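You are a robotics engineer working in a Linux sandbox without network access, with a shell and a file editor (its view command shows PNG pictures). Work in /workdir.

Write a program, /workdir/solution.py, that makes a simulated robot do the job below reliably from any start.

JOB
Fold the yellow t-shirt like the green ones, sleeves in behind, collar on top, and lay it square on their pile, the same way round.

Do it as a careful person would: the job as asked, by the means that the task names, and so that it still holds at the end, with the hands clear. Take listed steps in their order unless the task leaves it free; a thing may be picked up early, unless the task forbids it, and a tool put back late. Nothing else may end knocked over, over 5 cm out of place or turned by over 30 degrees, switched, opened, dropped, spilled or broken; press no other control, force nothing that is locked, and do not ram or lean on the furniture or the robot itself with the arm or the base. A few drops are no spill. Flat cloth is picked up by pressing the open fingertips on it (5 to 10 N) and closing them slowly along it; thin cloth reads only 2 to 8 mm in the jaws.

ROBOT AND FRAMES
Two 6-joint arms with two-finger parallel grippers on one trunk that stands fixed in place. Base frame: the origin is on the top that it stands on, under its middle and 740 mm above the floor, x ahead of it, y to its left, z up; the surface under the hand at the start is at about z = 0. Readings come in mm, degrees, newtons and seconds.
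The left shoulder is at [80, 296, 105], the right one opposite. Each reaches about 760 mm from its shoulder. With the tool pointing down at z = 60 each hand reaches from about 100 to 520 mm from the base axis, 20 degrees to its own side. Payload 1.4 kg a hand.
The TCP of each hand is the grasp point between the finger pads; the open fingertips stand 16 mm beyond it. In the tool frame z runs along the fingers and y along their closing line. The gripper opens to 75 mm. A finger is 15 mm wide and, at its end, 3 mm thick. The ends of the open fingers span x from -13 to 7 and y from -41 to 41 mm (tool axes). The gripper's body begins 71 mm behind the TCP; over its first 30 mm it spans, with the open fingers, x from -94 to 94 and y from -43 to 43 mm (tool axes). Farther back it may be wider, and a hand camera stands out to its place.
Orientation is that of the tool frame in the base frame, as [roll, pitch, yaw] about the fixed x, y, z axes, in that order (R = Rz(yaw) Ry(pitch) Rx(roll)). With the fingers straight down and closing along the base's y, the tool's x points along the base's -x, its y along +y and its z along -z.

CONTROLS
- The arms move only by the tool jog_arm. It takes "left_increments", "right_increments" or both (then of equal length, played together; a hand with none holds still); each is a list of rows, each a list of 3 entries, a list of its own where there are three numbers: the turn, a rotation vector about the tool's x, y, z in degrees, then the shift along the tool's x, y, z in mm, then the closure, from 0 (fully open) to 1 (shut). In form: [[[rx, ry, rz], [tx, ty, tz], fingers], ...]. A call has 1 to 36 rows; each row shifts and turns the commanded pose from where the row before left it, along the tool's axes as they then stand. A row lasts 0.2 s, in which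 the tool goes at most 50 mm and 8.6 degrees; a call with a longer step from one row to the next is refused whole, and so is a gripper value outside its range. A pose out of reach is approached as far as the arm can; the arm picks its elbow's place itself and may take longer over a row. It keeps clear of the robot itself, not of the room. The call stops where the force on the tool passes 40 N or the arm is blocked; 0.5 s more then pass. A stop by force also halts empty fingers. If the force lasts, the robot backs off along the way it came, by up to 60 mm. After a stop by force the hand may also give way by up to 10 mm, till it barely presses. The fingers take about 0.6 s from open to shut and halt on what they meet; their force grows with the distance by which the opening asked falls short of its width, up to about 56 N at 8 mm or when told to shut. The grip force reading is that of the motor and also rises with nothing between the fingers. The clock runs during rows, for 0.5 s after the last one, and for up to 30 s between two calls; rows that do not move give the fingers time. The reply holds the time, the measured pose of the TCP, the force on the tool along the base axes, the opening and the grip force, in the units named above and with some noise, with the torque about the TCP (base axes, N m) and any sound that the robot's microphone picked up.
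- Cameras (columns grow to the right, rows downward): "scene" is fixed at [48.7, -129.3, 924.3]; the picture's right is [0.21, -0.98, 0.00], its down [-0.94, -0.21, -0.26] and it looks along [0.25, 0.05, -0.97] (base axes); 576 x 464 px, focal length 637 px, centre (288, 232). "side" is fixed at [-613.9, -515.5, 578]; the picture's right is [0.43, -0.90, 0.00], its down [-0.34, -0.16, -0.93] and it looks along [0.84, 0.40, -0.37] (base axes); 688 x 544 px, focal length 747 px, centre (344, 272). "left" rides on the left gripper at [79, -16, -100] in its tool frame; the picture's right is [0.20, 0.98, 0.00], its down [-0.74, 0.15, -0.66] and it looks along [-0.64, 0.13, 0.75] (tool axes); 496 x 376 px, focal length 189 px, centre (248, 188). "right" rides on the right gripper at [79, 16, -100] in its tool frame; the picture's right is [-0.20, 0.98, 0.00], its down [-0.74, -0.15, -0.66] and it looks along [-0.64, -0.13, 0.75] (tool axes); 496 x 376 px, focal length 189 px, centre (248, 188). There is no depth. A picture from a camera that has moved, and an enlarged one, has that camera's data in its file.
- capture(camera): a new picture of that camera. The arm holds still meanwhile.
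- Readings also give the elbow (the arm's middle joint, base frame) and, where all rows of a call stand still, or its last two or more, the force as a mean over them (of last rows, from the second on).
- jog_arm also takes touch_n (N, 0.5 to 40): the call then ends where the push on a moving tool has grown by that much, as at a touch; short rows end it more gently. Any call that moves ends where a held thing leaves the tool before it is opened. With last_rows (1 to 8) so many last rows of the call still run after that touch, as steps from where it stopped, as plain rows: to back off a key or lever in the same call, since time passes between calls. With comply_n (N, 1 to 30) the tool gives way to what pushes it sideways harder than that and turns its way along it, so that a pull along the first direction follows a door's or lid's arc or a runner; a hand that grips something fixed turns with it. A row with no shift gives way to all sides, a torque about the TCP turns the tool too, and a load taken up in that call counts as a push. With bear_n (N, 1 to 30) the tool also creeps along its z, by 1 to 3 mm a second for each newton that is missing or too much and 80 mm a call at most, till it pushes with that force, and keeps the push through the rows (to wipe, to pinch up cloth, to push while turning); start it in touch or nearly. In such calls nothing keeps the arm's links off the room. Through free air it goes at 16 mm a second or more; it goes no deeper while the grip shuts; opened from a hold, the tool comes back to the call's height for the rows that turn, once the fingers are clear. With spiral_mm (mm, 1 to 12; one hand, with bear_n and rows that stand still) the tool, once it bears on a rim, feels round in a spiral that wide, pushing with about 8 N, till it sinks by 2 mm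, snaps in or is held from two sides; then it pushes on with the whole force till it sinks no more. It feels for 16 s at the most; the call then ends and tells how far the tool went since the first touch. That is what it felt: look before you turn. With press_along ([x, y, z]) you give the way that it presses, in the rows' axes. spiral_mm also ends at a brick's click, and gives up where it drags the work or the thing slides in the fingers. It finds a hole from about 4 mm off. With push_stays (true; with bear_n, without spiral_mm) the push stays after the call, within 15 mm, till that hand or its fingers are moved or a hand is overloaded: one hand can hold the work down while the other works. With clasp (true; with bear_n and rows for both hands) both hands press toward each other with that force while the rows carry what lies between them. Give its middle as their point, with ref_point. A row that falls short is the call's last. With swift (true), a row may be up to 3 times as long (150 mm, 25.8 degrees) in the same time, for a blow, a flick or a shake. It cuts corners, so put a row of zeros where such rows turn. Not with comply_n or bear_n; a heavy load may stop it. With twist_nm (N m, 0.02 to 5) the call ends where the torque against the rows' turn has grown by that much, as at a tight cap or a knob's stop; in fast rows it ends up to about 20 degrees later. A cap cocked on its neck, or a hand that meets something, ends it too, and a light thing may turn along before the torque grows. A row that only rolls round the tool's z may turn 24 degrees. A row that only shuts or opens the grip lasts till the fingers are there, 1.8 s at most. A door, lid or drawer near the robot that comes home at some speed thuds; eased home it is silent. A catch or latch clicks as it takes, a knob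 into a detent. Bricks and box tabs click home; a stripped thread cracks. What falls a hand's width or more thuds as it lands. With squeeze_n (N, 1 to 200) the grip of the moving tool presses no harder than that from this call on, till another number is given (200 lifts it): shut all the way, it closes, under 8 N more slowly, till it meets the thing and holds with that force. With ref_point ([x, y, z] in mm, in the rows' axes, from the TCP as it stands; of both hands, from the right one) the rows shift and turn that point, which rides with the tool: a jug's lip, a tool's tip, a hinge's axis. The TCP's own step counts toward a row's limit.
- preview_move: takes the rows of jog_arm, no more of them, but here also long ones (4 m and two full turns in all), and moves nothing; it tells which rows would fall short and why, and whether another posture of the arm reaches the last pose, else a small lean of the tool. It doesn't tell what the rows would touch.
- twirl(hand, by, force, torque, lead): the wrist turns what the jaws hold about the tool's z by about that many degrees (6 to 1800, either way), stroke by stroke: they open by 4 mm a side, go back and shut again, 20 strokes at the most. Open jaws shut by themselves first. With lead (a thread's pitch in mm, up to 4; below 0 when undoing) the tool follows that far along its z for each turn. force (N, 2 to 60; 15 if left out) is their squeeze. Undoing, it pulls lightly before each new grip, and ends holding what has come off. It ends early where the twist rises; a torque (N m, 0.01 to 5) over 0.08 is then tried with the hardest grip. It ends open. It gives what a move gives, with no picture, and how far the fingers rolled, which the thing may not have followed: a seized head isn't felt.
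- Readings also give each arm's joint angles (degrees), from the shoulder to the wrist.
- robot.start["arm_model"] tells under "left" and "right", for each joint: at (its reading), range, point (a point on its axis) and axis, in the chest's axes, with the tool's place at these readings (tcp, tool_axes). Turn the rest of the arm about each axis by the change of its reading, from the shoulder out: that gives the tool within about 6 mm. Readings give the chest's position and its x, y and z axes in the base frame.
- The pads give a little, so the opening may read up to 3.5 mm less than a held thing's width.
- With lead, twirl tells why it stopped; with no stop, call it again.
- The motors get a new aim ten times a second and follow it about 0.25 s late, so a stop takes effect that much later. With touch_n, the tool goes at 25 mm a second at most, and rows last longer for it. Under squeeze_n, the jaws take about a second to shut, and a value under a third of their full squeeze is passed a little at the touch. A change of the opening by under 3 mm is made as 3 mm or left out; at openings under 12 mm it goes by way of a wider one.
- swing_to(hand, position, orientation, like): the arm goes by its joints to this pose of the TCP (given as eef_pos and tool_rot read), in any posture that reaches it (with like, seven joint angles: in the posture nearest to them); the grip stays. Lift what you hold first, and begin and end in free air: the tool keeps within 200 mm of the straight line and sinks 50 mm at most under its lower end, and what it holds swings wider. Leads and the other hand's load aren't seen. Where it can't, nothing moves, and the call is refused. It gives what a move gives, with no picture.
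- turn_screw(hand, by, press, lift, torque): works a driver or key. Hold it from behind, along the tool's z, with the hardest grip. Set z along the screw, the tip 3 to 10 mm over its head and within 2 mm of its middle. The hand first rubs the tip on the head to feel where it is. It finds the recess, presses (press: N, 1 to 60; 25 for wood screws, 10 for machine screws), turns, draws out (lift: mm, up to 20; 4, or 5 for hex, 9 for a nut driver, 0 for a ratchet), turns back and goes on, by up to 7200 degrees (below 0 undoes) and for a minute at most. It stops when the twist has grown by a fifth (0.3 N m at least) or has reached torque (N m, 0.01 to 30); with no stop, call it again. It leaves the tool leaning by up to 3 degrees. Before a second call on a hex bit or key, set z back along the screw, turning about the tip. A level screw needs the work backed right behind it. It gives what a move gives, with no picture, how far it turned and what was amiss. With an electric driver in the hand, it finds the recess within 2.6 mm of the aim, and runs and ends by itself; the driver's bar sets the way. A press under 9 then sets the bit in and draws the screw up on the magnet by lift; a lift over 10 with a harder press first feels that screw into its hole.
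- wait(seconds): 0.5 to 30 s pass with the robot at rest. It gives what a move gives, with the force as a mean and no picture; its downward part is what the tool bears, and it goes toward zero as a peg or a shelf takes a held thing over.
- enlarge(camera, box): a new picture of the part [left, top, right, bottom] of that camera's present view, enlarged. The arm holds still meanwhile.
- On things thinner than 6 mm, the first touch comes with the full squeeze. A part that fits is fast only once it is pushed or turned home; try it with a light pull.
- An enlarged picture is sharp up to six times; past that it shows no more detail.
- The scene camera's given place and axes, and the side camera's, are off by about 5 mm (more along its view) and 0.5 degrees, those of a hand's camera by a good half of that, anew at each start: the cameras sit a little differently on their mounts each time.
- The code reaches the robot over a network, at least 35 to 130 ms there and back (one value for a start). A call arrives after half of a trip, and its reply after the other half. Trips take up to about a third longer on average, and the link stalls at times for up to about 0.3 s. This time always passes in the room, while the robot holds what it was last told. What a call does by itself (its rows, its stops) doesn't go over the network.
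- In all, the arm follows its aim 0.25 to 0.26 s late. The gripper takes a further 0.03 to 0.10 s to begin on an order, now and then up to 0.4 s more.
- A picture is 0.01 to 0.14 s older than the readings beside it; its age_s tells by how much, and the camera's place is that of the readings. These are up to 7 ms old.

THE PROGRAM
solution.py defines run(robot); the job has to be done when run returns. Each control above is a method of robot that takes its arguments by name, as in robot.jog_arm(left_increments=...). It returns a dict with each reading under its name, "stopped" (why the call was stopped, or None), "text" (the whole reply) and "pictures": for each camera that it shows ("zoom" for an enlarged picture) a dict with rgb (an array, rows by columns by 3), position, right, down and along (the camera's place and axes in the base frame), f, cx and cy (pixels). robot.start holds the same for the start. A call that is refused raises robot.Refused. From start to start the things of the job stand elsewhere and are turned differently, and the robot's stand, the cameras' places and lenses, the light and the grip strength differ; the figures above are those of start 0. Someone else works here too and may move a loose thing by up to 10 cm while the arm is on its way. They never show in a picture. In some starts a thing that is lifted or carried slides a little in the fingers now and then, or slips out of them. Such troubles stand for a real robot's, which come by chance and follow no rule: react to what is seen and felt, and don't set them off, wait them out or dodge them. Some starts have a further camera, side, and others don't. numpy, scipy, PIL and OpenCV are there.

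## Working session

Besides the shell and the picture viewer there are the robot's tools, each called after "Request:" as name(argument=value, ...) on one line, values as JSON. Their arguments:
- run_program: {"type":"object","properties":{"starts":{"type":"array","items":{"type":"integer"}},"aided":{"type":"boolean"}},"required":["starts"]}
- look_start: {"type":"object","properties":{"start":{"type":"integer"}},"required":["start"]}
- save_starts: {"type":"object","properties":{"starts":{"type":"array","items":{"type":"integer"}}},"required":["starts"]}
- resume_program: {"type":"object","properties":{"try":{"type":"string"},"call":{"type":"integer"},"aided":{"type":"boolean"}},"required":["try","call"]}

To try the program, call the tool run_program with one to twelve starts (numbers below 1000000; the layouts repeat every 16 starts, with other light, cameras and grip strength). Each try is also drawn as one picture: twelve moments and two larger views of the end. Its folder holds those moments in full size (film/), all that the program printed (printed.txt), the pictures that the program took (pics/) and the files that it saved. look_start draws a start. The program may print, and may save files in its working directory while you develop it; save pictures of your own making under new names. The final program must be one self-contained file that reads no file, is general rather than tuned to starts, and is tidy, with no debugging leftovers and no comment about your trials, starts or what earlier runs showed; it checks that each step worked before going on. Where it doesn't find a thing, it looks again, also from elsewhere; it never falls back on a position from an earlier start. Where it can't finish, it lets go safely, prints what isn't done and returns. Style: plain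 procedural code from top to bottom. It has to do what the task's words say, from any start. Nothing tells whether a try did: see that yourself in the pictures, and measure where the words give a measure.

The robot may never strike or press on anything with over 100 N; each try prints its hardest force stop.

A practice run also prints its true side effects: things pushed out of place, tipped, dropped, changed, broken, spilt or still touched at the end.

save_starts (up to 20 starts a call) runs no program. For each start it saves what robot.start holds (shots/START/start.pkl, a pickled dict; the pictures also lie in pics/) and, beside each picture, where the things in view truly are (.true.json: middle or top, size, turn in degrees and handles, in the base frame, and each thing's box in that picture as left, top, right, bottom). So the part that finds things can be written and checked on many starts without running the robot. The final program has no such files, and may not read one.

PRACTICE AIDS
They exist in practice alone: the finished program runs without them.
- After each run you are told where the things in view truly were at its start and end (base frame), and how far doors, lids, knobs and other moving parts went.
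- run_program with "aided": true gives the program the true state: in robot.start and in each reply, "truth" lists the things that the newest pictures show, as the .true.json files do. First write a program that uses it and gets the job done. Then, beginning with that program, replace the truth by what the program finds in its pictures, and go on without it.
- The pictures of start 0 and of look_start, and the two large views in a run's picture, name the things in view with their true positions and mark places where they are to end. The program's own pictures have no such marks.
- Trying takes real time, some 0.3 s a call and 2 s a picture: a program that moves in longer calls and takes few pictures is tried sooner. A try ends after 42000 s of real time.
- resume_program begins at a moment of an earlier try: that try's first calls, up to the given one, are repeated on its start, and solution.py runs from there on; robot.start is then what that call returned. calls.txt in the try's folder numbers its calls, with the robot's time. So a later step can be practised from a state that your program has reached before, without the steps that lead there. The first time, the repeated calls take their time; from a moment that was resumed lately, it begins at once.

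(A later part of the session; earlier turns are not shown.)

```bash
cd /workdir && cat parts/30_sight.py parts/40_pile.py
```

```text
# ---------------------------------------------------------------- seeing
# Pictures are redrawn as seen from straight above, on one grid over the table.

CELL = 2.0
GRID = np.stack(np.meshgrid(np.arange(-160.0, 800.0, CELL), np.arange(-760.0, 620.0, CELL), indexing="ij"), -1)


def project(picture, points):
    """Pixel (column, row) and depth of points (..., 3)."""
    d = np.asarray(points, float) - picture["position"]
    depth = d @ np.asarray(picture["along"], float)
    scale = picture["f"] / np.maximum(depth, 1.0)
    return np.stack([picture["cx"] + scale * (d @ np.asarray(picture["right"], float)),
                     picture["cy"] + scale * (d @ np.asarray(picture["down"], float))], -1), depth


def sample(picture, xy, z):
    """The picture's colours at places (rows, columns, 2) of a level plane, and which of them it shows."""
    pixels, depth = project(picture, np.concatenate([xy, np.full(xy.shape[:2] + (1,), float(z))], -1))
    rgb = np.asarray(picture["rgb"], np.float32)
    shown = (depth > 20.0) & (pixels > 1.0).all(-1) & (pixels < np.array(rgb.shape[1::-1]) - 1.0).all(-1)
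    pixels = np.clip(pixels - 0.5, -5.0, 5000.0).astype(np.float32)
    return cv2.remap(cv2.GaussianBlur(rgb, (0, 0), 0.8), pixels[..., 0], pixels[..., 1], cv2.INTER_LINEAR), shown


def tints(colours):
    """How yellow and how green colours are, whatever their brightness."""
    r, g, b = np.moveaxis(np.log(colours + 4.0), -1, 0)
    return (g - b) - 0.6 * (r - g), g - r


def largest_patch(mask, least=1.0):
    """The largest patch of a mask, with those that have at least this share of its size."""
    labels, count = ndimage.label(ndimage.binary_opening(mask, iterations=1))
    if not count:
        return np.zeros_like(mask)
    sizes = np.bincount(labels.ravel())[1:]
    return ndimage.binary_fill_holes(np.isin(labels, 1 + np.flatnonzero(sizes >= least * sizes.max())))


def yellow_mask(colours, shown, least):
    """Where the yellow cloth is, told from the bare table round it."""
    yellow, green = tints(colours)
    lit = shown & (colours.max(-1) > 0.3 * np.percentile(colours.max(-1)[shown], 80))
    warm = lit & (green < -0.03)
    if warm.sum() < 200:
        return np.zeros_like(shown)
    table, cloth = np.percentile(yellow[warm], [20.0, 99.0])
    if cloth - table < 0.2:
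        return np.zeros_like(shown)
    for _ in range(3):
        mask = largest_patch(shown & (green < 0.0) & (colours.max(-1) > 25.0) & (yellow > 0.5 * (table + cloth)), least)
        rim = ndimage.binary_dilation(mask, iterations=12) & ~ndimage.binary_dilation(mask, iterations=3) & warm
        if mask.sum() < 50 or rim.sum() < 50:
            break
        table, cloth = np.median(yellow[rim]), np.median(yellow[mask])
    return mask


def outline_of(mask):
    contour = max(cv2.findContours(mask.astype(np.uint8), cv2.RETR_EXTERNAL, cv2.CHAIN_APPROX_NONE)[0], key=len)[:, 0]
    return GRID[contour[:, 1], contour[:, 0]]


def on_table(xy):
    normal, wall = room["wall"]
    return (xy @ normal[:2] < wall - 3.0) & (xy @ normal[:2] > -240.0)


def shirt_in(picture, z=4.0, least=1.0):
    """The places that the yellow shirt and its print cover, its outline, and where the bare table shows; or None."""
    colours, shown = sample(picture, GRID, z)
    shown &= on_table(GRID)
    mask = yellow_mask(colours, shown, least) if shown.any() else shown
    if mask.sum() * CELL ** 2 < 4000.0:
        return None
    sealed = ndimage.binary_fill_holes(mask | ndimage.binary_closing(mask, iterations=6))
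    printed = ndimage.binary_opening(sealed & (colours[..., 2] > colours[..., 0] + 3.0) & (colours[..., 2] > colours[..., 1]))
    mask = ndimage.binary_fill_holes(mask | printed)
    warmth, light = np.log((colours[..., 0] + 4.0) / (colours[..., 2] + 4.0)), colours.max(-1)
    bare = shown & ~mask & (warmth > np.median(warmth[shown & ~mask]) - 0.16) & (light > 0.42 * np.median(light[shown]))
    return {"points": GRID[mask], "outline": outline_of(mask), "area": mask.sum() * CELL ** 2, "print": GRID[printed],
            "bare": bare, "picture": picture}


def edges_along(points, origin, axis, stations):
    """The cloth's right and left edges (offsets to the left of an axis) at stations along that axis."""
    along, across = (points - origin) @ axis, (points - origin) @ left_of(axis)
    slices = [across[np.abs(along - v) <= 2.5] for v in stations]
    return np.array([(s.min(), s.max()) if len(s) else (np.nan, np.nan) for s in slices])


def stitched(shirt, middle, inward, offsets, edge):
    """Whether a line of stitches runs just inside an edge; edge is how far inward it lies at offsets from its middle."""
    along, steps = np.arange(offsets[0], offsets[-1]), np.arange(-45.0, 70.0)
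    colours, _ = sample(shirt["picture"], middle - along[:, None, None] * left_of(inward) + steps[:, None] * inward, 6.0)
    line = ndimage.gaussian_filter(np.log(colours[..., :2].sum(-1) + 8.0), (4.0, 1.2), order=(0, 2))
    near = np.abs(steps - np.interp(along, offsets, edge)[:, None] - 16.0) < 8.0
    return np.percentile((line * near).max(1), 15.0) > 0.012


def reach_past(shirt, places, out):
    """How far the cloth reaches past places, along out; nan where something hides its edge."""
    past = np.array([edges_along(shirt["points"], place, -left_of(out), [0.0])[0, 1] for place in places])
    cells = np.nan_to_num((places + np.outer(past + 9.0, out) - GRID[0, 0]) / CELL).astype(int)
    return np.where(shirt["bare"][cells[:, 0], cells[:, 1]], past, np.nan)


def body_frame(shirt, axis):
    """The middle of the hem, the direction to the collar, the width and the length of a shirt that lies flat."""
    points = shirt["points"]
    hem = points.mean(0)
    for _ in range(3):
        hem = hem + axis * np.percentile((points - hem) @ axis, 1.0)
        stations = np.arange(35.0, 230.0, 8.0)
        edges = edges_along(points, hem, axis, stations)
        seen = np.isfinite(edges[:, 0])
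        slope, offset = np.polyfit(stations[seen], edges[seen].mean(1), 1)
        hem, axis = hem + offset * left_of(axis), unit(axis + slope * left_of(axis))
    ends = edges_along(points, hem, -left_of(axis), np.arange(-60.0, 61.0, 10.0))
    start = np.nanmedian(ends[:, 0])
    return {"hem": hem + start * axis, "axis": axis, "width": np.nanmedian(edges[:, 1] - edges[:, 0]) + CELL,
            "length": np.nanpercentile(ends[:, 1], 75) - start + CELL}


def box_of(shirt, axis):
    """The rectangle that a folded shirt fills, with how fully it does and how far anything sticks out of it."""
    origin = shirt["points"].mean(0)
    best = None
    for turn in np.arange(-24.0, 25.0, 1.0):
        way = toward(heading(axis) + turn)
        frame = np.array([way, left_of(way)])
        local = (shirt["points"] - origin) @ frame.T
        low, high = np.percentile(local, [1.5, 98.5], axis=0)
        size = (high - low) / 0.97
        if best is None or size.prod() < best["size"].prod():
            best = {"middle": origin + 0.5 * (low + high) @ frame, "axis": way, "size": size, "fill": shirt["area"] / size.prod(),
                    "out": (np.abs(local - 0.5 * (low + high)) - 0.5 * size).max()}
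    return best


def edge_under(picture, tips, inward):
    """How far inside the cloth's edge the point between the fingertips stands, along inward; None if no edge shows."""
    steps = np.arange(-62.0, 62.5, 1.0)
    near = left_of(inward) * np.sign(left_of(inward) @ (np.asarray(picture["position"], float)[:2] - tips[:2]))
    colours, _ = sample(picture, tips[:2] + steps[None, :, None] * inward + np.arange(6.0, 15.0, 2.0)[:, None, None] * near, tips[2] + 2.0)
    yellow = np.median(tints(colours)[0], axis=0)
    yellow = np.clip(yellow, *np.percentile(yellow, [20.0, 80.0]))
    rise = np.convolve(yellow, np.repeat([1.0, -1.0], 12) / 12.0, "valid")
    return -(steps[np.argmax(rise)] + 11.5) if rise.max() > 0.1 else None


def plate_seen(picture, hand):
    """Where the inner end of an arm's base plate seems to be, and where it is; None if it is out of view."""
    x, y = np.meshgrid(np.arange(-25.0, 145.5, 0.5), np.arange(145.0, 265.5, 0.5), indexing="ij")
    plate = (np.abs(x - foot(hand)[0]) < 35.0) & (y > 200.0)
    colours, shown = sample(picture, np.stack([x, SIDE[hand] * y], -1)[50:-50, 50:-50], 2.0)
    if shown.mean() < 0.3:
        return None
    dark, bright = np.percentile(colours.sum(-1)[shown], [3.0, 80.0])
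    vote = shown * np.clip(4.0 * (0.5 * (dark + bright) - colours.sum(-1)) / (bright - dark + 1.0), -1.0, 1.0)
    fit = cv2.matchTemplate(2.0 * plate.astype(np.float32) - 1.0, vote.astype(np.float32), cv2.TM_CCORR) / np.abs(vote).sum()
    if fit.max() < 0.8:
        return None
    shift = 25.0 - 0.5 * np.array(np.unravel_index(np.argmax(fit), fit.shape))
    place = np.array([foot(hand)[0], 200.0 * SIDE[hand], 2.0])
    return place + [shift[0], SIDE[hand] * shift[1], 0.0], place


def remounted(picture, error):
    """The picture with its camera shifted (mm) and turned (degrees) by error."""
    turn = Rot.from_rotvec(error[3:], degrees=True)
    axes = {k: turn.apply(np.array(picture[k], float)) for k in ("right", "down", "along")}
    return {**picture, **axes, "position": np.asarray(picture["position"], float) + error[:3]}


def scene_error(picture):
    """How the scene camera sits on its mount, judged by the robot's own base plates."""
    marks = [mark for mark in (plate_seen(picture, hand) for hand in SIDE) if mark]

    def misfit(error):
        pixels = [project(remounted(picture, error), true)[0] - project(picture, seen)[0] for seen, true in marks]
        return np.concatenate(pixels + [error / [5.0, 5.0, 8.0, 0.5, 0.5, 0.5]])

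    return optimize.least_squares(misfit, np.zeros(6)).x


# ---------------------------------------------------------------- the pile
# A folded shirt is known by its middle and the direction to its collar.

PILE_TOP = 40.0
FOLDED = np.array([228.0, 186.0])
PILE_CORNER = np.array([112.0, 88.0])
HALF_TOP = np.array([[-110.0, 0.0], [-109.0, 76.0], [-99.0, 86.0], [88.0, 89.0], [98.0, 63.0], [110.0, 50.0], [100.0, 24.0], [98.0, 0.0]])


def frame_of(axis):
    return np.array([axis, left_of(axis)])


def rays_to_plane(picture, pixels, z):
    """Where pixels (n, 2) lie on a level plane."""
    slopes = (pixels - [picture["cx"], picture["cy"]]) / picture["f"]
    rays = slopes @ np.array([picture["right"], picture["down"]], float) + picture["along"]
    position = np.asarray(picture["position"], float)
    return position[:2] + rays[:, :2] * ((z - position[2]) / np.minimum(rays[:, 2:], -1e-3))


def green_mask(colours, shown):
    """Where the green cloth is, and where there is light enough to tell."""
    light = colours.sum(-1)
    r, g, b = np.moveaxis(np.log(colours + 4.0), -1, 0)
    lit = shown & (light > 0.3 * np.percentile(light[shown], 70))
    return (g - r > max(np.percentile((g - r)[lit], 20.0) + 0.14, 0.04)) & (g - b > 0.04), lit


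def green_top(picture):
    """The upper face of the pile: places that it covers, places of its print, and pixels of its free edge."""
    colours, shown = sample(picture, GRID, PILE_TOP)
    if (shown & on_table(GRID)).sum() < 5000:
        return None
    greenish, lit = green_mask(colours, shown & on_table(GRID))
    green, light = largest_patch(lit & greenish), colours.sum(-1)
    if green.sum() * CELL ** 2 < 5000.0:
        return None
    blue = lit & (colours[..., 2] > 1.16 * colours[..., 1]) & ndimage.binary_dilation(green, iterations=8)
    top = largest_patch(green & (light > 0.72 * np.median(light[green])) | ndimage.binary_dilation(blue, iterations=2))
    hidden = ~shown | ndimage.binary_opening(~lit & ~greenish, iterations=3)
    free = top & ~ndimage.binary_erosion(top) & ~ndimage.binary_dilation(hidden, iterations=4)
    if blue.sum() < 30 or free.sum() < 60:
        return None
    return GRID[top], GRID[blue], project(picture, np.column_stack([GRID[free], np.full(free.sum(), PILE_TOP)]))[0][::2]


def pile_corner(picture, tips, axis):
    """Where the right corner of the pile's crease lies, as the fingertips will find it; None if it doesn't show."""
    steps = np.arange(-140.0, 140.0, CELL)
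    colours, shown = sample(picture, tips[:2] + steps[:, None, None] * axis + steps[None, :, None] * left_of(axis), PILE_TOP - 4.0)
    greenish, lit = green_mask(colours, shown)
    green = largest_patch(greenish & lit)
    columns = np.flatnonzero(green.any(0))
    if len(columns) < 25:
        return None
    return tips[:2] + np.median(steps[np.argmax(green[:, columns[10:40]], axis=0)]) * axis + steps[columns[0]] * left_of(axis)


def off_outline(points, middle, axis):
    """How far points lie from the outline of a folded shirt."""
    local = np.stack([(points - middle) @ axis, np.abs((points - middle) @ left_of(axis))], 1)
    return segment_distance(local[:, None], HALF_TOP[:-1], HALF_TOP[1:]).min(1)


def drooped(picture, tips, droop):
    """A hand's picture, with the hand turned about its fingertips (degrees about x and y) and raised (mm) by droop."""
    turn, lever = np.array([droop[0], droop[1], 0.0]), np.asarray(picture["position"], float) - tips
    return remounted(picture, np.concatenate([Rot.from_rotvec(turn, degrees=True).apply(lever) - lever + droop[2] * UP, turn]))


def pile_in(picture, tips, known=None):
    """The pile in a hand's picture, as the fingertips will find it, with the hand's droop; None if it doesn't show.

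    known is where its middle has been found from close by."""
    top = green_top(picture)
    if top is None:
        return None
    covered, printed, edge = top

    def misfit(x):
        off = off_outline(rays_to_plane(drooped(picture, tips, x[3:]), edge, PILE_TOP), x[:2], toward(x[2]))
        return np.concatenate([off / 4.0, x[3:] / [3.0, 3.0, 10.0], np.tile((x[:2] - known) / 4.0, 20) if known is not None else []])

    middle = covered.mean(0)
    to_collar = middle - printed.mean(0)
    fits = [optimize.least_squares(misfit, [*middle, heading(to_collar) + turn, 0.0, 0.0, 0.0], loss="soft_l1", f_scale=0.7, max_nfev=25)
            for turn in (-40.0, 0.0, 40.0)]
    x = min(fits, key=lambda fit: fit.cost).x
    fit = np.percentile(misfit(x)[:len(edge)], 80)
    sure = np.linalg.norm(to_collar - 43.0 * toward(x[2])) < 15.0 and fit < 1.5 and np.abs(x[3:5]).max() < 10.0
    log("PILE", last.get("time"), x.round(1), (4.0 * fit).round(1), sure)  # DEV
    return {"middle": x[:2] if sure else middle, "axis": toward(x[2]), "droop": x[3:], "sure": sure}
```

```bash
cd /workdir && cat parts/50_spread.py parts/60_fold.py
```

```text
# ---------------------------------------------------------------- spreading the shirt out
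# The shirt is laid face down between the robot and the wall, with its hem toward the wall.

OUT = room["wall"][0][:2]
ALONG = -left_of(OUT)
MIDDLE, HEM, HEM_SPAN = 213.0, 430.0, 282.0
PATIENCE = 900.0


def spot(along, out):
    return along * ALONG + out * OUT


def scene_picture(robot):
    reply = robot.capture(camera="scene")
    told(reply)  # DEV
    return remounted(reply["pictures"]["scene"], room["scene error"])


def look(robot):
    """The yellow shirt as it lies; if the scene camera misses it, the right hand's camera looks round."""
    shirt = shirt_in(scene_picture(robot))
    if shirt is None:
        let_go(robot)
        shirt = shirt_in(scene_picture(robot))
    for along in (MIDDLE, MIDDLE + 250.0, MIDDLE - 200.0):
        if shirt is None:
            shirt = shirt_in(look_from(robot, view_of(spot(along, 200.0))))
    if shirt is None:
        raise Unfinished("the yellow t-shirt can't be seen")
    return shirt


def face_up(shirt):
    return len(shirt["print"]) * CELL ** 2 > 300.0


def end_of(shirt, way):
    """The shirt's farthest end in a direction."""
    return shirt["points"][np.argmax(shirt["points"] @ way)]


def far_end(shirt, hold):
    """Of the ends that lie far from where the shirt was drawn to, the one most to the left."""
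    distances = np.linalg.norm(shirt["outline"] - hold, axis=1)
    ends = shirt["outline"][(distances == ndimage.maximum_filter1d(distances, 21, mode="wrap")) & (distances > 0.78 * distances.max())]
    return ends[np.argmax(ends @ left_of(shirt["points"].mean(0) - hold))]


def open_hem(shirt):
    """The hem's corners (hand -> corner) and the way from them to the collar, if the hem lies open; else None."""
    found, offsets = [], np.arange(-110.0, 111.0, 10.0)
    for turn in np.arange(-180.0, 180.0, 15.0):
        a, b = (end_of(shirt, toward(heading(OUT) + turn + k)) for k in (39.0, -39.0))
        if not 255.0 < np.linalg.norm(b - a) < 345.0:
            continue
        middle, axis = 0.5 * (a + b), -left_of(unit(b - a))
        edge = edges_along(shirt["points"], middle, -left_of(axis), offsets)[:, 0]
        askew = np.abs(edges_along(shirt["points"], middle, axis, [50.0, 90.0, 130.0]) - [-153.0, 153.0])
        square = (askew < 45.0).all() and shirt["area"] > 85000.0
        if (np.abs(edge) < 35.0).all() and (square or np.abs(edge).mean() < 18.0 and stitched(shirt, middle, axis, offsets, edge)):
            cost = np.abs(edge).mean() + 0.1 * min(abs(turn), 90.0) + (0.5 * askew.mean() if square else 130.0 - 0.25 * np.linalg.norm(b - a))
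            found.append((cost, dict(zip(SIDE, sorted((a, b), key=lambda p: -p[1]))), axis))
    return min(found, key=lambda f: f[0])[1:] if found else None


def lies_flat(shirt, least_width):
    """The body's frame if the shirt lies spread out and face down where it can be folded, else None."""
    if shirt["area"] < 400.0 * least_width or face_up(shirt):
        return None
    body = body_frame(shirt, -OUT)
    widths = np.diff(edges_along(shirt["points"], body["hem"], body["axis"], np.arange(40.0, 230.0, 20.0)))
    log("  flat", round(shirt["area"] / 1e3), round(body["width"]), round(body["length"]), np.abs(widths - body["width"]).max().round(), (body["hem"] @ np.array([ALONG, OUT]).T).round(), round(heading(-body["axis"])))  # DEV
    in_place = abs(body["hem"] @ ALONG - MIDDLE) < 30.0 and abs(body["hem"] @ OUT - HEM) < 28.0 and -body["axis"] @ OUT > 0.985
    whole = least_width < body["width"] < 340.0 and 405.0 < body["length"] < 450.0 and (np.abs(widths - body["width"]) < 24.0).all()
    return body if in_place and whole else None


def take_ends(robot, shirt, ends):
    """Pinches the shirt just inside ends of it (hand -> end). False if a hand gets no hold."""
    inward = {h: unit(shirt["points"][np.linalg.norm(shirt["points"] - end, axis=1) < 60.0].mean(0) - end) for h, end in ends.items()}
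    wishes = {h: (end + 22.0 * inward[h], heading(inward[h]), 90.0) for h, end in ends.items()}
    return take_hold(robot, grips_for(wishes), inward) is not None


def take_loose_end(robot, shirt):
    """Pinches the loose end that lies over a heap at its deepest notch: lightly, and deeper if the hand stays empty."""
    sides = spatial.ConvexHull(shirt["outline"]).equations
    depths = -(shirt["outline"] @ sides[:, :2].T + sides[:, 2])
    notch = np.argmax(depths.min(1))
    inward = -sides[np.argmin(depths[notch]), :2]
    xy = shirt["outline"][notch] + 19.0 * inward
    for z in (18.0, 12.0, 6.0):
        grips = grips_for({"right": (xy, facing("right", xy) + 90.0, 45.0)}, z)
        if grips and pinch(robot, grips, {"right": inward}, gap=45.0, clear=60.0, press=False) and holds("right"):
            return True
        let_go(robot, gap=40.0, hands=["right"], stay=True)
    return False


def draw_out(robot):
    """Hangs the shirt from the right hand and lays it down long, so that its far end lies before the left hand."""
    ways = [(aim["right"][:2], max(aim["right"][2], 120.0)), (spot(235.0, 174.0), 420.0), (spot(172.0, 253.0), 510.0),
            (spot(95.0, 360.0), 490.0), (spot(371.0, -21.0), 25.0)]
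    return carry(robot, {"right": [held_at("right", xy, z) for xy, z in ways]}, 260.0)


def take_lowest_end(robot, shirt):
    """Draws a crumpled shirt out by any end that the right hand gets hold of, and takes the end that hung lowest."""
    ends = (end_of(shirt, toward(heading(ALONG) + turn)) for turn in (0.0, 60.0, -60.0, 120.0, 180.0))
    if not any(take_ends(robot, shirt, {"right": end}) for end in ends) or not draw_out(robot):
        return False
    hold = aim["right"][:2]
    let_go(robot)
    shirt = look(robot)
    return take_ends(robot, shirt, {"right": far_end(shirt, hold)})


def span():
    return np.linalg.norm(measured("left")[:2] - measured("right")[:2])


def abreast(width, *places):
    """Routes that keep the hands side by side, a width apart, through places (way out from the robot, height)."""
    return {h: [held_at(h, spot(MIDDLE - 0.5 * s * width, out), z) for out, z in places] for h, s in SIDE.items()}


def lay_by_ends(robot, shirt, ends):
    """Takes ends of the shirt (hand -> end), hangs it taut between the hands and lays it down toward the robot."""
    if not take_ends(robot, shirt, ends):
        return
    width = np.clip(span() - 20.0, 220.0, 410.0)
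    if not carry(robot, abreast(width, (275.0, 300.0), (400.0, 380.0), (420.0, 360.0)), 240.0, rest=2):
        return
    lag = width - span()
    while width < 400.0 and width - span() < lag + 16.0:
        width += 20.0
        if not carry(robot, abreast(width, (420.0, 360.0)), 120.0):
            return
        log("  widen", round(width), round(span()))  # DEV
    width = min(width, span() + lag)
    routes = abreast(width, (395.0, 340.0))
    if carry(robot, {h: routes[h] + end for h, end in abreast(width - 20.0, (115.0, 22.0)).items()}, 260.0):
        let_go(robot)


def lay_by_hem(robot, corners, axis):
    """Hangs the shirt from its hem's corners (hand -> corner) and lays it down away from the robot."""
    inward = {h: unit(unit(corners[OTHER[h]] - corners[h]) + axis) for h in SIDE}
    held = take_hold(robot, grips_for({h: (corners[h] + 22.0 * inward[h], heading(axis), 90.0) for h in SIDE}), inward)
    if held is None:
        return
    routes = abreast(HEM_SPAN, (250.0, 400.0), (75.0, 480.0))
    if not carry(robot, {h: [held_at(h, aim[h][:2] + 20.0 * axis, 80.0)] + routes[h] for h in SIDE}, 260.0, rest=2):
        return
    routes = abreast(HEM_SPAN, (HEM - 420.0, 450.0), (HEM - 36.0, 48.0), (HEM - 16.0, 12.0))
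    for hand, route in routes.items():
        hold = held[hand][0]
        for pose in route[1:]:
            pose[2] += hold[2] + max(droop_of(hand, pose) - droop_of(hand, hold), 0.0)
    if carry(robot, routes, 260.0):
        let_go(robot, {hand: 8.0 * OUT for hand in SIDE})


def next_ends(shirt, laid_by_hem):
    """The two ends by which a shirt that lies partly open is to be hung next."""
    ends = {h: end_of(shirt, -s * ALONG - 0.4 * OUT) for h, s in SIDE.items()}
    if not laid_by_hem:
        apex = end_of(shirt, OUT)
        return {**ends, "left" if apex @ ALONG < MIDDLE else "right": apex}
    return {"left": end_of(shirt, OUT - ALONG), "right": ends["left"]} if face_up(shirt) else ends


def spread_out(robot, heaped):
    """Brings the shirt to lie flat and face down. Returns how it is seen and its body's frame."""
    lays = []
    while last["time"] < PATIENCE:
        shirt = look(robot)
        body = lies_flat(shirt, 298.0 if lays.count("hem") < 2 else 285.0)
        log("LOOK", last["time"], "area", round(shirt["area"] / 1e3), "print", len(shirt["print"]), lays)  # DEV
        if body:
            return shirt, body
        hem, laid_by_hem = open_hem(shirt), lays[-1:] == ["hem"]
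        if hem and lays[-2:] != ["hem", "hem"] and not (laid_by_hem and face_up(shirt)):
            lays.append("hem")
            lay_by_hem(robot, *hem)
        elif 0 < lays.count("ends") < (7 if shirt["area"] > 90000.0 else 3) and shirt["area"] > 50000.0:
            lays.append("ends")
            lay_by_ends(robot, shirt, next_ends(shirt, laid_by_hem))
        elif (heaped and take_loose_end(robot, shirt) or take_lowest_end(robot, shirt)) and draw_out(robot):
            lays = ["ends"]
            shirt = look(robot)
            lay_by_ends(robot, shirt, {"left": far_end(shirt, aim["right"][:2])})
        heaped = False
        let_go(robot)
    raise Unfinished("the t-shirt would not spread out flat")


# ---------------------------------------------------------------- folding
# The shirt lies face down. Its sides are folded in with their sleeves, and its shoulders are then laid on its hem.

CREASE, SHORT = 85.0, 20.0
FLIP_SPIN = {"left": 90.0, "right": -65.0}


def places_on(body, stations, offsets):
    """Places at stations along the body's middle line and offsets to the left of it."""
    return body["hem"] + np.stack(np.broadcast_arrays(stations, offsets), -1) @ frame_of(body["axis"])


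def side_edge(shirt, body, side, stations):
    """How far from the body's middle line the cloth ends on one side (1 left of the axis, -1 right)."""
    return np.nan_to_num(side * edges_along(shirt["points"], body["hem"], body["axis"], stations)[:, int(side > 0)])


def hem_edge(shirt, body, offset):
    """The station at which the cloth begins, at an offset to the left of the body's middle line."""
    starts = edges_along(shirt["points"], body["hem"], -left_of(body["axis"]), np.array([-6.0, 0.0, 6.0]) - offset)[:, 0]
    return np.median(np.nan_to_num(starts))


def near_hem(shirt, body, side):
    """The place on one side's edge that lies a finger's width from the hem: its station and its offset."""
    offset = side_edge(shirt, body, side, [28.0])[0]
    station = np.clip(hem_edge(shirt, body, side * (offset - 20.0)) + 18.0, 5.0, 60.0)
    return station, side_edge(shirt, body, side, [station])[0]


def on_sleeve(shirt, body, side):
    """The place on one sleeve's edge by which it takes the shoulder along: its station and its offset."""
    stations = np.arange(280.0, 345.0, 5.0)
    offsets = side_edge(shirt, body, side, stations)
    near_mast = np.maximum(118.0 - np.linalg.norm(places_on(body, stations, side * (offsets - 10.0)), axis=1), 0.0)
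    best = np.argmax(offsets + 0.6 * stations - 5.0 * near_mast)
    return stations[best], offsets[best]


def draw_to_crease(robot, hands, crease, out, near):
    """Draws a held flap on until its fold lies on the crease's places; each hand minds the places this near to it."""
    for first in (True, False):
        shirt = shirt_in(scene_picture(robot), least=0.05)
        past = reach_past(shirt, crease, out) if shirt else np.full(len(crease), np.nan)
        more = {}
        for hand in hands:
            mine = np.isfinite(past) & (np.abs((crease - aim[hand][:2]) @ left_of(out)) < near)
            more[hand] = np.clip(2.0 * np.median(past[mine]), -8.0, 60.0) if mine.sum() > 3 else SHORT * first
        log("  past", last["time"], np.nan_to_num(past[::2], nan=99).round().astype(int).tolist(), np.round(list(more.values())))  # DEV
        if first or max(more.values()) > 8.0:
            if not carry(robot, {h: [changed(aim[h], aim[h][:2] - more[h] * out, aim[h][2] - 8.0 * first)] for h in hands}, 80.0):
                return False
    return True


def to_fold_in(shirt, body, side):
    """The places on one side's edge by which it has to be folded in: hand -> (station, offset)."""
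    stations = np.arange(15.0, body["length"] - 30.0, 5.0)
    offsets = side_edge(shirt, body, side, stations)
    excess = offsets - CREASE
    log("STRIP", last["time"], side, offsets[::4].round().astype(int).tolist(), excess.max().round())  # DEV
    if np.percentile(excess, 30.0) > 40.0:
        return {"left": near_hem(shirt, body, side), "right": on_sleeve(shirt, body, side)}
    k = np.argmax(excess)
    return {"left" if stations[k] < 200.0 else "right": (stations[k], offsets[k])} if excess[k] > 18.0 else {}


def fold_in(robot, body, side, places):
    """Folds one side's edge in over the back. places: hand -> (station, offset) on that edge."""
    out = side * left_of(body["axis"])
    wishes = {h: (places_on(body, station, side * (offset - 20.0)), heading(out), 30.0) for h, (station, offset) in places.items()}
    held = take_hold(robot, grips_for(wishes), {hand: -out for hand in places}, dict.fromkeys(places, 20.0))
    if held is None:
        return
    routes = {}
    for hand, (station, offset) in places.items():
        hold, depth = held[hand]
        beyond = offset - CREASE
        step = max(2.0 * (beyond - depth) - SHORT * (1.0 if station < 200.0 else 1.8), beyond + 10.0)
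        routes[hand] = arc(hand, hold, -step * out, 18.0 if station < 200.0 else 22.0, 0.42, 30.0)
    stations = np.arange(20.0, 380.0, 10.0)
    if carry(robot, routes, 140.0) and draw_to_crease(robot, places, places_on(body, stations, side * CREASE), out, 110.0):
        let_go(robot, {hand: -18.0 * out for hand in places}, gap=20.0)


def fold_sides(robot, shirt, body):
    """Folds both sides with their sleeves in behind. Returns the strip as it is seen, or None if it is not straight."""
    for folds_left in range(5, -1, -1):
        side, places = max(((side, to_fold_in(shirt, body, side)) for side in (-1.0, 1.0)), key=lambda wish: len(wish[1]))
        if not places or not folds_left:
            break
        fold_in(robot, body, side, places)
        shirt = look(robot)
    stations = np.arange(200.0, 370.0, 10.0)
    width = np.median(side_edge(shirt, body, -1.0, stations) + side_edge(shirt, body, 1.0, stations))
    return shirt if not places and width > FOLDED[1] - 36.0 else None


def corner_ways(axis, degrees):
    """For each hand the way out of its corner of the collar's end, so far round from the axis toward that hand."""
    aside = -np.sign(left_of(axis) @ ALONG) * left_of(axis)
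    return {hand: toward(degrees) @ [axis, side * aside] for hand, side in SIDE.items()}


def take_corners(robot, corners, ways, depths, least=0.0, aside=0.0):
    """Pinches two corners (hand -> corner), each along its way out; the left hand makes room for the right."""
    held = {}
    for hand in SIDE:
        grips = grips_for({hand: (corners[hand] - depths[hand] * ways[hand], heading(ways[hand]), 0.0)}, 2.0)
        hold = take_hold(robot, grips, {hand: -ways[hand]}, {hand: depths[hand]}, depths[hand] + 16.0, least, aside)
        if hold is None:
            return None
        held[hand] = hold[hand][0]
        if hand == "left" and not carry(robot, {hand: [changed(held[hand], z=20.0, tilt=50.0)]}, 200.0):
            return None
    return held


def fold_over(robot, strip, body):
    """Lifts the strip by its shoulders, which draws the hem within easy reach, and lays them on the hem's corners.

    Returns for each hand the place on its side's edge that lies a finger's width from the hem; None if it has failed."""
    axis, across = body["axis"], left_of(body["axis"])
    corners = {hand: end_of(strip, way) for hand, way in corner_ways(axis, 65.0).items()}
    held = take_corners(robot, {h: corners[h] + 10.0 * (axis + s * across) for h, s in SIDE.items()}, corner_ways(axis, 45.0), dict.fromkeys(SIDE, 22.0))
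    if held is None:
        return None

    def routes_by(*steps):
        return leaned_apart({h: [carried(h, hold, hold[:2] + step - 3.0 * SIDE[h] * across, z, turn=share * FLIP_SPIN[h]) for step, z, share in steps]
                             for h, hold in held.items()})

    if not carry(robot, routes_by((0.0, 40.0, 0.0), (10.0 * axis, 120.0, 0.3), (10.0 * axis, 200.0, 0.5)), 170.0):
        return None
    show("  lifted")  # DEV
    shirt = shirt_in(scene_picture(robot), least=0.05) or strip
    lower = {"hem": places_on(body, np.mean([hem_edge(shirt, body, offset) for offset in (-45.0, 0.0, 45.0)]), 0.0), "axis": axis}
    stations = np.arange(20.0, 90.0, 10.0)
    middle = 0.5 * np.median(side_edge(shirt, lower, 1.0, stations) - side_edge(shirt, lower, -1.0, stations))
    step = places_on(lower, 10.0, middle) - np.mean(list(corners.values()), axis=0)
    hems = {h: places_on(lower, *np.multiply(near_hem(shirt, lower, -s), [1.0, -s])) for h, s in SIDE.items()}
    log("HALF", last["time"], round(lower["hem"] @ OUT), round(middle), (frame_of(axis) @ step).round(), [((c - body["hem"]) @ frame_of(axis).T).round() for c in corners.values()], [((v[:2] - body["hem"]) @ frame_of(axis).T).round() for v in held.values()], [near_hem(shirt, lower, s) for s in (-1., 1.)])  # DEV
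    laying = ((170.0, 200.0, 0.6), (85.0, 135.0, 0.85), (25.0, 70.0, 1.0), (0.0, 36.0, 1.0))
    if not set_down(robot, routes_by(*[(step + back * axis, z, share) for back, z, share in laying]), 170.0):
        return None
    show("  half")  # DEV
    let_go(robot, {hand: 22.0 * way for hand, way in corner_ways(-axis, 35.0).items()}, gap=20.0)
    return hems


def fold_up(robot, shirt, body):
    """Folds the flat shirt. Returns how it is seen then, with its box and its hem's corners; None if it is not neat."""
    shirt = fold_sides(robot, shirt, body)
    if shirt is None:
        return None
    for _ in range(2):
        hems = fold_over(robot, shirt, body)
        shirt = look(robot)
        box = box_of(shirt, -body["axis"])
        boxed(box)  # DEV
        if box["size"][0] < body["length"] - 30.0:
            break
    neat = (np.abs(box["size"] - FOLDED + [8.0, 4.0]) < [24.0, 26.0]).all() and box["fill"] > 0.88 and box["out"] < 20.0
    return {**shirt, **box, "hems": hems} if hems and (neat or room["lenient"]) else None
```

```bash
cd /workdir && cat parts/70_stack.py parts/80_job.py; cat x_push.py x_res.py b.sh; ls
```

```text
# ---------------------------------------------------------------- onto the pile
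# The folded shirt is hung by the corners of its collar's end and laid on the pile, crease first. Where the left
# hand doesn't reach far enough for that, the right hand then draws it home by its crease.

CORNER, TAUT = 80.0, 9.0


def view_of(xy, radius=165.0):
    """The pose from which the right hand's camera sees all round a place, as straight from above as it can."""
    steps = np.arange(-200.0, 201.0, 40.0)
    ranges = (xy[0] + steps, xy[1] + steps, np.arange(230.0, 451.0, 55.0), np.arange(15.0, 76.0, 15.0), np.arange(-45.0, 46.0, 15.0),
              np.arange(-105.0, 106.0, 35.0), (opening(14.0),))
    poses = np.stack(np.meshgrid(*ranges, indexing="ij"), -1).reshape(-1, 7)
    axes, lens = axes_of("right", poses), room["right lens"]
    rim = np.array([[*(xy + radius * toward(a)), PILE_TOP] for a in np.arange(0.0, 360.0, 30.0)])
    pixels, depth = project(lens, (rim - poses[:, None, :3]) @ axes)
    column, row = np.abs(pixels[..., 0] - lens["cx"]), pixels[..., 1] - lens["cy"]
    seen = (depth > 50.0) & (column < lens["cx"] - 20.0) & (row > 15.0 - lens["cy"]) & (row < np.minimum(1.3 * column - 55.0, 70.0))
    sight = poses[:, :3] + axes @ lens["position"] - [*xy, PILE_TOP]
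    cost = 25.0 * (~seen).sum(1) + np.degrees(np.arccos(sight[:, 2] / np.linalg.norm(sight, axis=1)))
    poses = poses[np.argsort(cost + 0.02 * np.abs(poses[:, 5]) + 0.05 * np.abs(poses[:, 4]))[:10000]]
    return poses[np.argmax(slack("right", poses) >= 4.0)]


def look_from(robot, pose):
    """A picture of the right hand's camera from a pose."""
    move(robot, {"right": route_to("right", pose, 150.0)}, speed=300.0, rest=2)
    reply = robot.capture(camera="right")
    told(reply)  # DEV
    return reply["pictures"]["right"]


def set_right(robot, middle, axis):
    """The pile's middle as the right hand finds it from close above the right corner of its crease, or None."""
    to_middle, found = PILE_CORNER @ frame_of(axis), None
    axes = Rot.from_euler("z", heading(axis) - 90.0, degrees=True).as_matrix() @ DOWN
    for _ in range(3):
        pose = pose_of("right", np.array([*(middle - 0.5 * to_middle), PILE_TOP + 50.0]), axes, opening(14.0))
        corner = pile_corner(look_from(robot, tipped("right", pose, -to_middle, 25.0)), measured("right")[:3], axis)
        log("  corner", corner is not None and (frame_of(axis) @ (corner + to_middle - middle)).round())  # DEV
        if corner is None or np.linalg.norm(corner + to_middle - middle) > 100.0:
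            break
        found, guess, middle = corner + to_middle, middle, corner + to_middle
        if np.linalg.norm(found - guess) < 30.0:
            break
    return found


def find_pile(robot, *guesses):
    """The pile, with the pose from which it was seen from above."""
    for guess in guesses + (spot(590.0, 60.0), spot(600.0, -130.0), spot(600.0, 250.0), spot(400.0, 100.0)):
        for _ in range(3):
            pose = view_of(guess)
            picture, tips = look_from(robot, pose), measured("right")[:3]
            pile = pile_in(picture, tips)
            if pile is None:
                break
            if pile["sure"] and np.linalg.norm(pile["middle"] - guess) < 70.0:
                closer = pile_in(picture, tips, set_right(robot, pile["middle"], pile["axis"]))
                return {**(closer if closer["sure"] else pile), "view": pose}
            guess = pile["middle"]
    raise Unfinished("the pile of green t-shirts can't be seen")


def holds_at(hand, seam, point, axis, slant):
    """Poses that hold a corner of the collar's end while the shirt trails from it at a slant; and their costs.

    seam is the line, in the tool's axes, along which the cloth leaves the fingers; it may bend about this line."""
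    poses = np.array([[*point, tilt, lean, 0.0, 1.0] for tilt in np.arange(-20.0, 111.0, 4.0) for lean in np.arange(-56.0, 57.0, 4.0)])
    down, inward = -np.array([*toward(slant)[1] * axis, toward(slant)[0]]), np.array([*-SIDE[hand] * left_of(axis), 0.0])
    ahead, along = frame_of(toward(CORNER)) @ [down, inward]
    seen = along @ axes_of(hand, poses)
    poses[:, 5] = np.clip(wrap(np.degrees(np.arctan2(seen[:, 1], seen[:, 0])) - heading(seam)), -135.0, 25.0)
    poses = np.vstack([changed(np.zeros(7), spin=roll) + poses for roll in (0.0, 15.0, 30.0)])
    axes = axes_of(hand, poses)
    off = axes @ seam - along
    cost = (off ** 2).sum(1) - axes[:, :, 2] @ (0.5 * ahead - {"left": 0.3, "right": 1.6}[hand] * UP)
    cost -= 3.0 * np.minimum(slack(hand, poses) - 1.0, 0.0)
    best = np.argsort(cost)[np.arange(30) ** 2]
    return poses[best], cost[best]


def best_pair(left, right):
    """Of poses with costs for the left hand and for the right, the best two that keep the arms apart."""
    i, j = np.indices((len(left[0]), len(right[0]))).reshape(2, -1)
    best = np.argmin(left[1][i] + right[1][j] - 0.1 * np.minimum(arms_apart(left[0][i], right[0][j]) - 32.0, 0.0))
    return {"left": left[0][i[best]], "right": right[0][j[best]]}


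def laying_routes(held, box, middle, axis, ground):
    """Routes that hang the folded shirt from its collar's end, and lay it down, crease first, with this middle and axis.

    ground is the height on which the collar comes to lie."""
    places = {h: frame_of(box["axis"]) @ (hold[:2] - box["middle"]) + [0.0, TAUT * SIDE[h]] for h, hold in held.items()}
    length = 0.5 * (box["size"][0] + places["left"][0] + places["right"][0])
    turn, low, high = wrap(heading(axis) - heading(box["axis"])), ground + 30.0, PILE_TOP + length + 25.0
    ways = corner_ways(box["axis"], CORNER)
    seams = {h: -SIDE[h] * left_of(ways[h]) @ axes_of(h, hold)[0, :2] for h, hold in held.items()}

    def step(at, way, back, z, slant):
        return best_pair(*(holds_at(h, seams[h], [*(at + (places[h] - [back, 0.0]) @ frame_of(way)), z], way, slant) for h in SIDE))

    pairs = [{"left": aim["left"], "right": changed(held["right"], z=24.0)}, step(box["middle"], box["axis"], 35.0, 100.0, 45.0),
             step(box["middle"], box["axis"], 120.0, 175.0, 0.0)]
    pairs += [step((1.0 - s) * box["middle"] + s * middle, toward(heading(box["axis"]) + s * turn), back, high, 0.0)
              for s, back in ((0.0, 150.0), (0.5, 150.0), (1.0, length))]
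    pairs += [step(middle, axis, share * length, low + rise * (high - low), slant)
              for share, rise, slant in ((0.98, 0.82, 0.0), (0.55, 0.52, 25.0), (0.18, 0.16, 60.0), (0.0, 0.0, 80.0))]
    return {h: [pair[h] for pair in pairs] for h in SIDE}


def nearest_laying(robot, held, box, pile):
    """The laying routes that leave the shirt as little short of home as both arms allow."""
    frame, tried = frame_of(pile["axis"]), []
    shorts = np.array([(ahead, aside) for ahead in np.arange(0.0, 201.0, 15.0) for aside in np.arange(0.0, 181.0, 15.0)])
    for short in shorts[np.argsort(shorts @ [1.0, 2.2] + 60.0 * (shorts > 0.0).sum(1))]:
        middle = pile["middle"] + short @ frame
        if max(reach("left", middle + [-105.0, 62.0] @ frame) - 780.0, reach("left", middle + [75.0, 62.0] @ frame) - 768.0) > 0.0 or len(tried) > 5:
            continue
        routes = laying_routes(held, box, middle, pile["axis"], np.interp(short[0], [45.0, 110.0], [PILE_TOP, 8.0]))
        poses = {h: np.array(route[1:]) for h, route in routes.items()}
        margin = min([slack(h, poses[h]).min() for h in SIDE] + [arms_apart(poses["left"], poses["right"]).min() - 26.0])
        log("TURN", short, round(heading(pile["axis"])), round(margin), *[str(poses[h][:, 3:6].round().astype(int).tolist()).replace(", ", ",") for h in SIDE])  # DEV
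        if margin >= 0.0 and can_follow(robot, routes):
            return routes
        tried.append((min(margin, 0.0), routes))
    return max(tried, key=lambda t: t[0])[1]


def take_pack(robot, pack):
    """Pinches the folded shirt at the two corners where its shoulders lie on its hem, with all their layers."""
    axis, ways = pack["axis"], corner_ways(pack["axis"], CORNER)
    frame, corners, depths = {"hem": pack["middle"], "axis": axis}, {}, {}
    for hand, side in SIDE.items():
        hem = frame_of(axis) @ (pack["hems"][hand] - pack["middle"])
        station = np.clip(hem[0] - 3.0, 0.5 * pack["size"][0] - 55.0, 0.5 * pack["size"][0] - 28.0)
        edge = side_edge(pack, frame, side, [station])[0]
        corners[hand], depths[hand] = places_on(frame, station, side * edge), np.clip(edge - side * hem[1] + 24.0, 30.0, 44.0)
        log("  holds", hand, hem.round(), round(station), round(edge))  # DEV
    return take_corners(robot, corners, ways, depths, 3.3, -10.0 * axis)


def lay_on_pile(robot, pack, pile):
    """Hangs the folded shirt from its collar's end and lays it on the pile, as far as both hands reach."""
    held = take_pack(robot, pack)
    if held is None:
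        return False
    routes = nearest_laying(robot, held, pack, pile)
    if not carry(robot, {h: route[:3] for h, route in routes.items()}, 200.0):
        return False
    seen = shirt_in(scene_picture(robot), least=0.05)
    show("  raised"); log("  left behind", seen and ((seen["points"] - 0.5 * (held["left"] + held["right"])[:2]) @ pack["axis"]).max().round())  # DEV
    if not carry(robot, {h: route[3:6] for h, route in routes.items()}, 200.0, rest=1):
        return False
    show("  hung"); peek(robot)  # DEV
    if not set_down(robot, {h: route[6:] for h, route in routes.items()}, 150.0):
        return False
    show("  laid"); peek(robot)  # DEV
    away = {"left": -40.0 * toward(facing("left", aim["left"])), "right": 14.0 * corner_ways(pile["axis"], CORNER)["right"]}
    let_go(robot, away, gap=28.0, stay=True)
    let_go(robot, hands=["left"])
    return True


def draw_by_edge(robot, at, step):
    """Draws the shirt over the pile by a step, holding it at the middle of the edge that leads."""
    way = unit(step)
    grips = grips_for({"right": (at - 26.0 * way, heading(way), 0.0)}, PILE_TOP + 6.0)
    held = take_hold(robot, grips, {"right": -way}, gap=52.0)
    if held is None:
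        return
    hold = held["right"][0]
    if set_down(robot, {"right": [carried("right", hold, hold[:2] + share * step, hold[2] + 18.0) for share in (0.0, 0.7, 1.0)]}, 90.0):
        show("  drawn", ["right"])  # DEV
        let_go(robot, {"right": 6.0 * way}, gap=40.0, hands=["right"], stay=True)


def square_up(robot, pack, pile):
    """Draws the shirt, along and across, until it lies in the middle of the pile. Returns it as it is seen then, or None."""
    frame, half = frame_of(pile["axis"]), 0.5 * pack["size"]
    for pulls_left in range(3, -1, -1):
        shirt = shirt_on(robot, pile)
        if shirt is None:
            return None
        low, high = np.percentile((shirt["points"] - pile["middle"]) @ frame.T, [1.5, 98.5], axis=0)
        off = np.where(low + high > 70.0, low + 0.97 * half, np.where(low + high < -70.0, high - 0.97 * half, 0.5 * (low + high)))
        log("OFF", last["time"], off.round(), low.round(), high.round())  # DEV
        k = np.argmax(np.abs(off))
        if abs(off[k]) < 14.0 or not pulls_left or not face_up(shirt):
            break
        step = -off[k] * frame[k]
        step -= np.clip(off[1 - k], -0.15 * abs(off[k]), 0.15 * abs(off[k])) * frame[1 - k]
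        draw_by_edge(robot, pile["middle"] + off @ frame - np.sign(off[k]) * half[k] * frame[k], step)
    return shirt


def shirt_on(robot, pile):
    """The yellow shirt as it is seen from above the pile, or None."""
    picture = look_from(robot, pile["view"])
    return shirt_in(drooped(picture, measured("right")[:3], pile["droop"]), PILE_TOP + 16.0)


def fault_of(shirt, pile):
    """What is wrong with the way the shirt lies on the pile, or None."""
    if shirt is None:
        return "the t-shirt is not on the pile"
    box, frame = box_of(shirt, pile["axis"]), frame_of(pile["axis"])
    shift, turn = frame @ (box["middle"] - pile["middle"]), wrap(heading(box["axis"]) - heading(pile["axis"]))
    boxed(box); log("FINAL", shift.round(), round(turn), box["size"].round())  # DEV
    if not face_up(shirt) or (box["middle"] - shirt["print"].mean(0)) @ pile["axis"] < 10.0:
        return "the t-shirt is not the same way round as the others"
    if (np.abs(box["size"] - FOLDED) > 25.0).any() or box["fill"] < 0.86 or box["out"] > 16.0:
        return "the t-shirt is not folded neatly to the size of the others"
    if (np.abs(shift) + 0.5 * np.abs(box["size"] - FOLDED) > 25.0).any() or abs(turn) > 10.0:
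        return "the t-shirt does not lie square on the pile"
    return None


def take_off(robot, shirt, pile):
    """Lifts the shirt off the pile, as far as it lies on it, and lays it on the table."""
    local = np.abs((shirt["points"] - pile["middle"]) @ frame_of(pile["axis"]).T)
    above = shirt["points"][(local < 0.5 * FOLDED - 20.0).all(1)]
    if len(above) * CELL ** 2 < 3000.0:
        return
    xy = above.mean(0)
    grips = grips_for({"right": (xy, facing("right", xy) + 90.0, 45.0)}, PILE_TOP + 10.0)
    if take_hold(robot, grips, {"right": pile["axis"]}) and carry(robot, {"right": [held_at("right", xy, 400.0)]}, 200.0):
        draw_out(robot)


# ---------------------------------------------------------------- the job

def get_ready(robot):
    """Takes in how the arms and the cameras stand, and clears the view of the table."""
    last.update(robot.start)
    for hand in SIDE:
        aim[hand] = measured(hand)
    pictures = robot.start["pictures"]
    room["scene error"] = scene_error(pictures["scene"])
    room["side"] = pictures.get("side")  # DEV
    axes, picture = axes_of("right", aim["right"])[0], pictures["right"]
    room["right lens"] = {**picture, "position": (np.asarray(picture["position"], float) - aim["right"][:3]) @ axes,
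                          **{k: np.asarray(picture[k], float) @ axes for k in ("right", "down", "along")}}
    let_go(robot)


def do_job(robot):
    """Spreads, folds and stacks the shirt; begins again from the table while the result is not neat."""
    get_ready(robot)
    room["lenient"] = True  # DEV
    fault, heaped = "the t-shirt is not folded", True
    while last["time"] < PATIENCE:
        pack = fold_up(robot, *spread_out(robot, heaped))
        heaped = False
        if pack is None:
            log("BAD FOLD"); return  # DEV
            continue
        pile = find_pile(robot)
        lay_on_pile(robot, pack, pile)
        shirt = square_up(robot, pack, pile)
        fault = fault_of(shirt, pile)
        log("FAULT", fault); return  # DEV
        if fault is None:
            return
        if shirt and last["time"] < PATIENCE - 250.0:
            take_off(robot, shirt, pile)
        elif shirt:
            break
        let_go(robot)
    raise Unfinished(fault)


def run(robot):
    try:
        do_job(robot)
        print("The t-shirt lies folded on the pile.")
    except Unfinished as why:
        log("UNFINISHED", why)  # DEV
        print("Not done:", why)
    let_go(robot)


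def run(robot):
    get_ready(robot)
    home = find_pile(robot)
    step = step_nearer(home)
    log("STEP", step.round())
    slide_pile(robot, home["middle"], home["axis"], step, 5.0)
    middle = find_pile(robot, home["middle"] + step)["middle"]
    for step in steps_home(middle, home)[1]:
        log("STEP", step.round())
        slide_pile(robot, middle, home["axis"], step, 15.0)
        middle = middle + step
    look_from(robot, home["view"])
    let_go(robot)


CAP = 9999.0
def begin(robot):
    last.update(robot.wait(seconds=0.5))
    for hand in SIDE:
        anchor(robot, hand)
    room["lenient"] = True
    room["scene error"] = scene_error(robot.capture(camera="scene")["pictures"]["scene"])
    try: room["side"] = robot.capture(camera="side")["pictures"]["side"]
    except Exception: pass
    axes, picture = axes_of("right", aim["right"])[0], robot.capture(camera="right")["pictures"]["right"]
    room["right lens"] = {**picture, "position": (np.asarray(picture["position"], float) - aim["right"][:3]) @ axes,
                          **{k: np.asarray(picture[k], float) @ axes for k in ("right", "down", "along")}}


def run(robot):
    begin(robot)
    shirt = look(robot)
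    pack = fold_up(robot, shirt, body_frame(shirt, -OUT))
    pile = find_pile(robot)
    if FORCE is not None: pile["middle"] = pile["middle"] + FORCE @ frame_of(pile["axis"])
    lay_on_pile(robot, pack, pile)
    if FORCE is not None: pile["middle"] = pile["middle"] - FORCE @ frame_of(pile["axis"])
    log("FAULT", fault_of(square_up(robot, pack, pile), pile))
    peek(robot)
    let_go(robot)
FORCE = None
cat parts/*.py > solution.py
L.py
b.sh
bs.py
bv.py
ed.py
exp.py
exp_016.py
exp_side.py
fv.py
hd.py
hd2.py
hd3.py
hv.py
kin.py
m2.py
mock.py
motion.py
packs.py
parts
parts_017
parts_018
parts_019
parts_026
parts_029
parts_030
parts_old
pics
pv.py
runs
rv.py
rv2.py
s1.py
s2.py
s3.py
shots
solution.py
start0
sv.py
sv2.py
t.py
t2.py
tp.py
tq.py
util.py
v
vw.py
x_fold.py
x_hang.py
x_push.py
x_res.py
```

```bash
cd /workdir && ls runs | tail -12; for s in 74 77; do echo == $s; cat runs/033_start$s/log.txt | cut -c1-200; done
```

```text
032_start74
032_start75
032_start77
032_start79
033_start65
033_start67
033_start70
033_start71
033_start73
033_start74
033_start75
033_start77
== 74
PILE 6.5 [ 475.2 -379.9   63.8    0.7    1.8   17.1] 1.7 True
  corner [-2. -5.]
PILE 9.5 [ 478.3 -383.7   63.9   -0.     1.3   15.9] 1.8 True
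STEP [-90.  44.]
STOP stopped in row 3 (right hand): the force on the tool passed its limit at 64 N (the readings are from after the stop); the commanded pose is now the measured one [] [([607.0, -442.0, 11.0], [-12.7
  felt 13.7 r [607,-441,11,29,-5,9] e[0,0,0] gap 53.6
    -55 [-4, 6, -5, 1, 1, 0] [ 1. -3.  2.] [13. -2.  4.]
    -40 [9, -1, -4, 2, 1, 0] [ 3. -7.  5.] [15. -3.  2.]
    -20 [7, -4, -5, 0, 1, -1] [-2. -6.  8.] [14. -4. -0.]
    0 [-6, -3, -1, -2, 1, -1] [-6. -4. 10.] [12. -4.  2.]
    20 [-1, -4, 3, -1, 1, -1] [-2. -2. 11.] [11. -4.  0.]
    40 [1, -1, 4, -1, 1, 0] [-2.  1.  9.] [11. -4.  1.]
    60 [3, 0, 4, 0, 0, 0] [-2.  1.  5.] [10. -4.  1.]
    80 [6, -2, 4, 1, 0, 0] [-4.  1. -0.] [ 9. -3.  2.]
    100 [7, -2, 4, 2, 0, 0] [-8.  2. -4.] [10. -3.  3.]
PILE 25.5 [ 344.1 -393.8   71.5   -7.7    5.    -5. ] 1.7 True
  corner [ 51. -10.]
  corner [ 6. -2.]
PILE 29.9 [ 373.3 -343.6   70.3   -0.6    1.     3.6] 3.6 True
STEP [101. -49.]
  felt 33.2 r [255,-286,6,12,-6,29] e[-8,3,14] gap 53.4
    -35 [-3, 2, -2, -1, 1, 0] [ 4. -1.  2.] [-1. -1.  2.]
    -20 [-8, 2, -1, -2, 0, 1] [ 6. -2.  3.] [-7.  1. -1.]
    -1 [-6, 0, 0, -2, 0, 0] [11. -3.  4.] [-7.  2. -1.]
    18 [-2, 2, 1, -2, 0, 0] [15. -3.  4.] [-6.  3. -1.]
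    37 [-2, 1, 2, -2, 0, 0] [16. -5.  4.] [-7.  3.  1.]
    55 [-1, 1, 2, -3, 0, 0] [17. -5.  3.] [-9.  2.  1.]
    74 [0, 1, 2, -3, 0, 0] [18. -6.  1.] [-8.  3.  1.]
    93 [0, 2, 2, -3, 0, 0] [18. -6. -0.] [-9.  4.  0.]
    112 [2, 1, 2, -2, 0, 0] [18. -7. -1.] [-10.   4.   2.]
== 77
PILE 6.5 [ 473.7 -525.3   49.     2.2   -4.5   41.5] 1.7 True
PILE 8.9 [ 449.6 -525.9   49.9    0.3   -2.4   29.2] 1.8 True
  corner [6. 7.]
PILE 11.7 [ 448.4 -517.2   49.9    1.8   -2.1   30.5] 1.8 True
STEP [-153.  129.]
  felt 14.6 r [564,-610,4,37,-4,6] e[-2,9,12] gap 53.9
    -58 [2, 3, 3, 5, 1, -1] [ 2. -5.  2.] [10. -6.  5.]
    -43 [8, -3, 7, 2, 1, -1] [ 1. -6. -0.] [-11.   7.  -2.]
STOP stopped in row 2 (right hand): the force on the tool passed its limit at 40 N (the readings are from after the stop); the commanded pose is now the measured one [] [([551.0, -602.0, 5.0], [-10.0,
PILE 22.6 [ 480.4 -533.7   49.8    2.2   -5.4   31.5] 2.3 True
PILE 25.4 [ 448.7 -538.2   49.8   -1.9   -2.3   27. ] 1.9 True
  corner [14. 15.]
PILE 28.1 [ 446.3 -518.3   49.5    1.5   -1.9   30.3] 2.2 True
```

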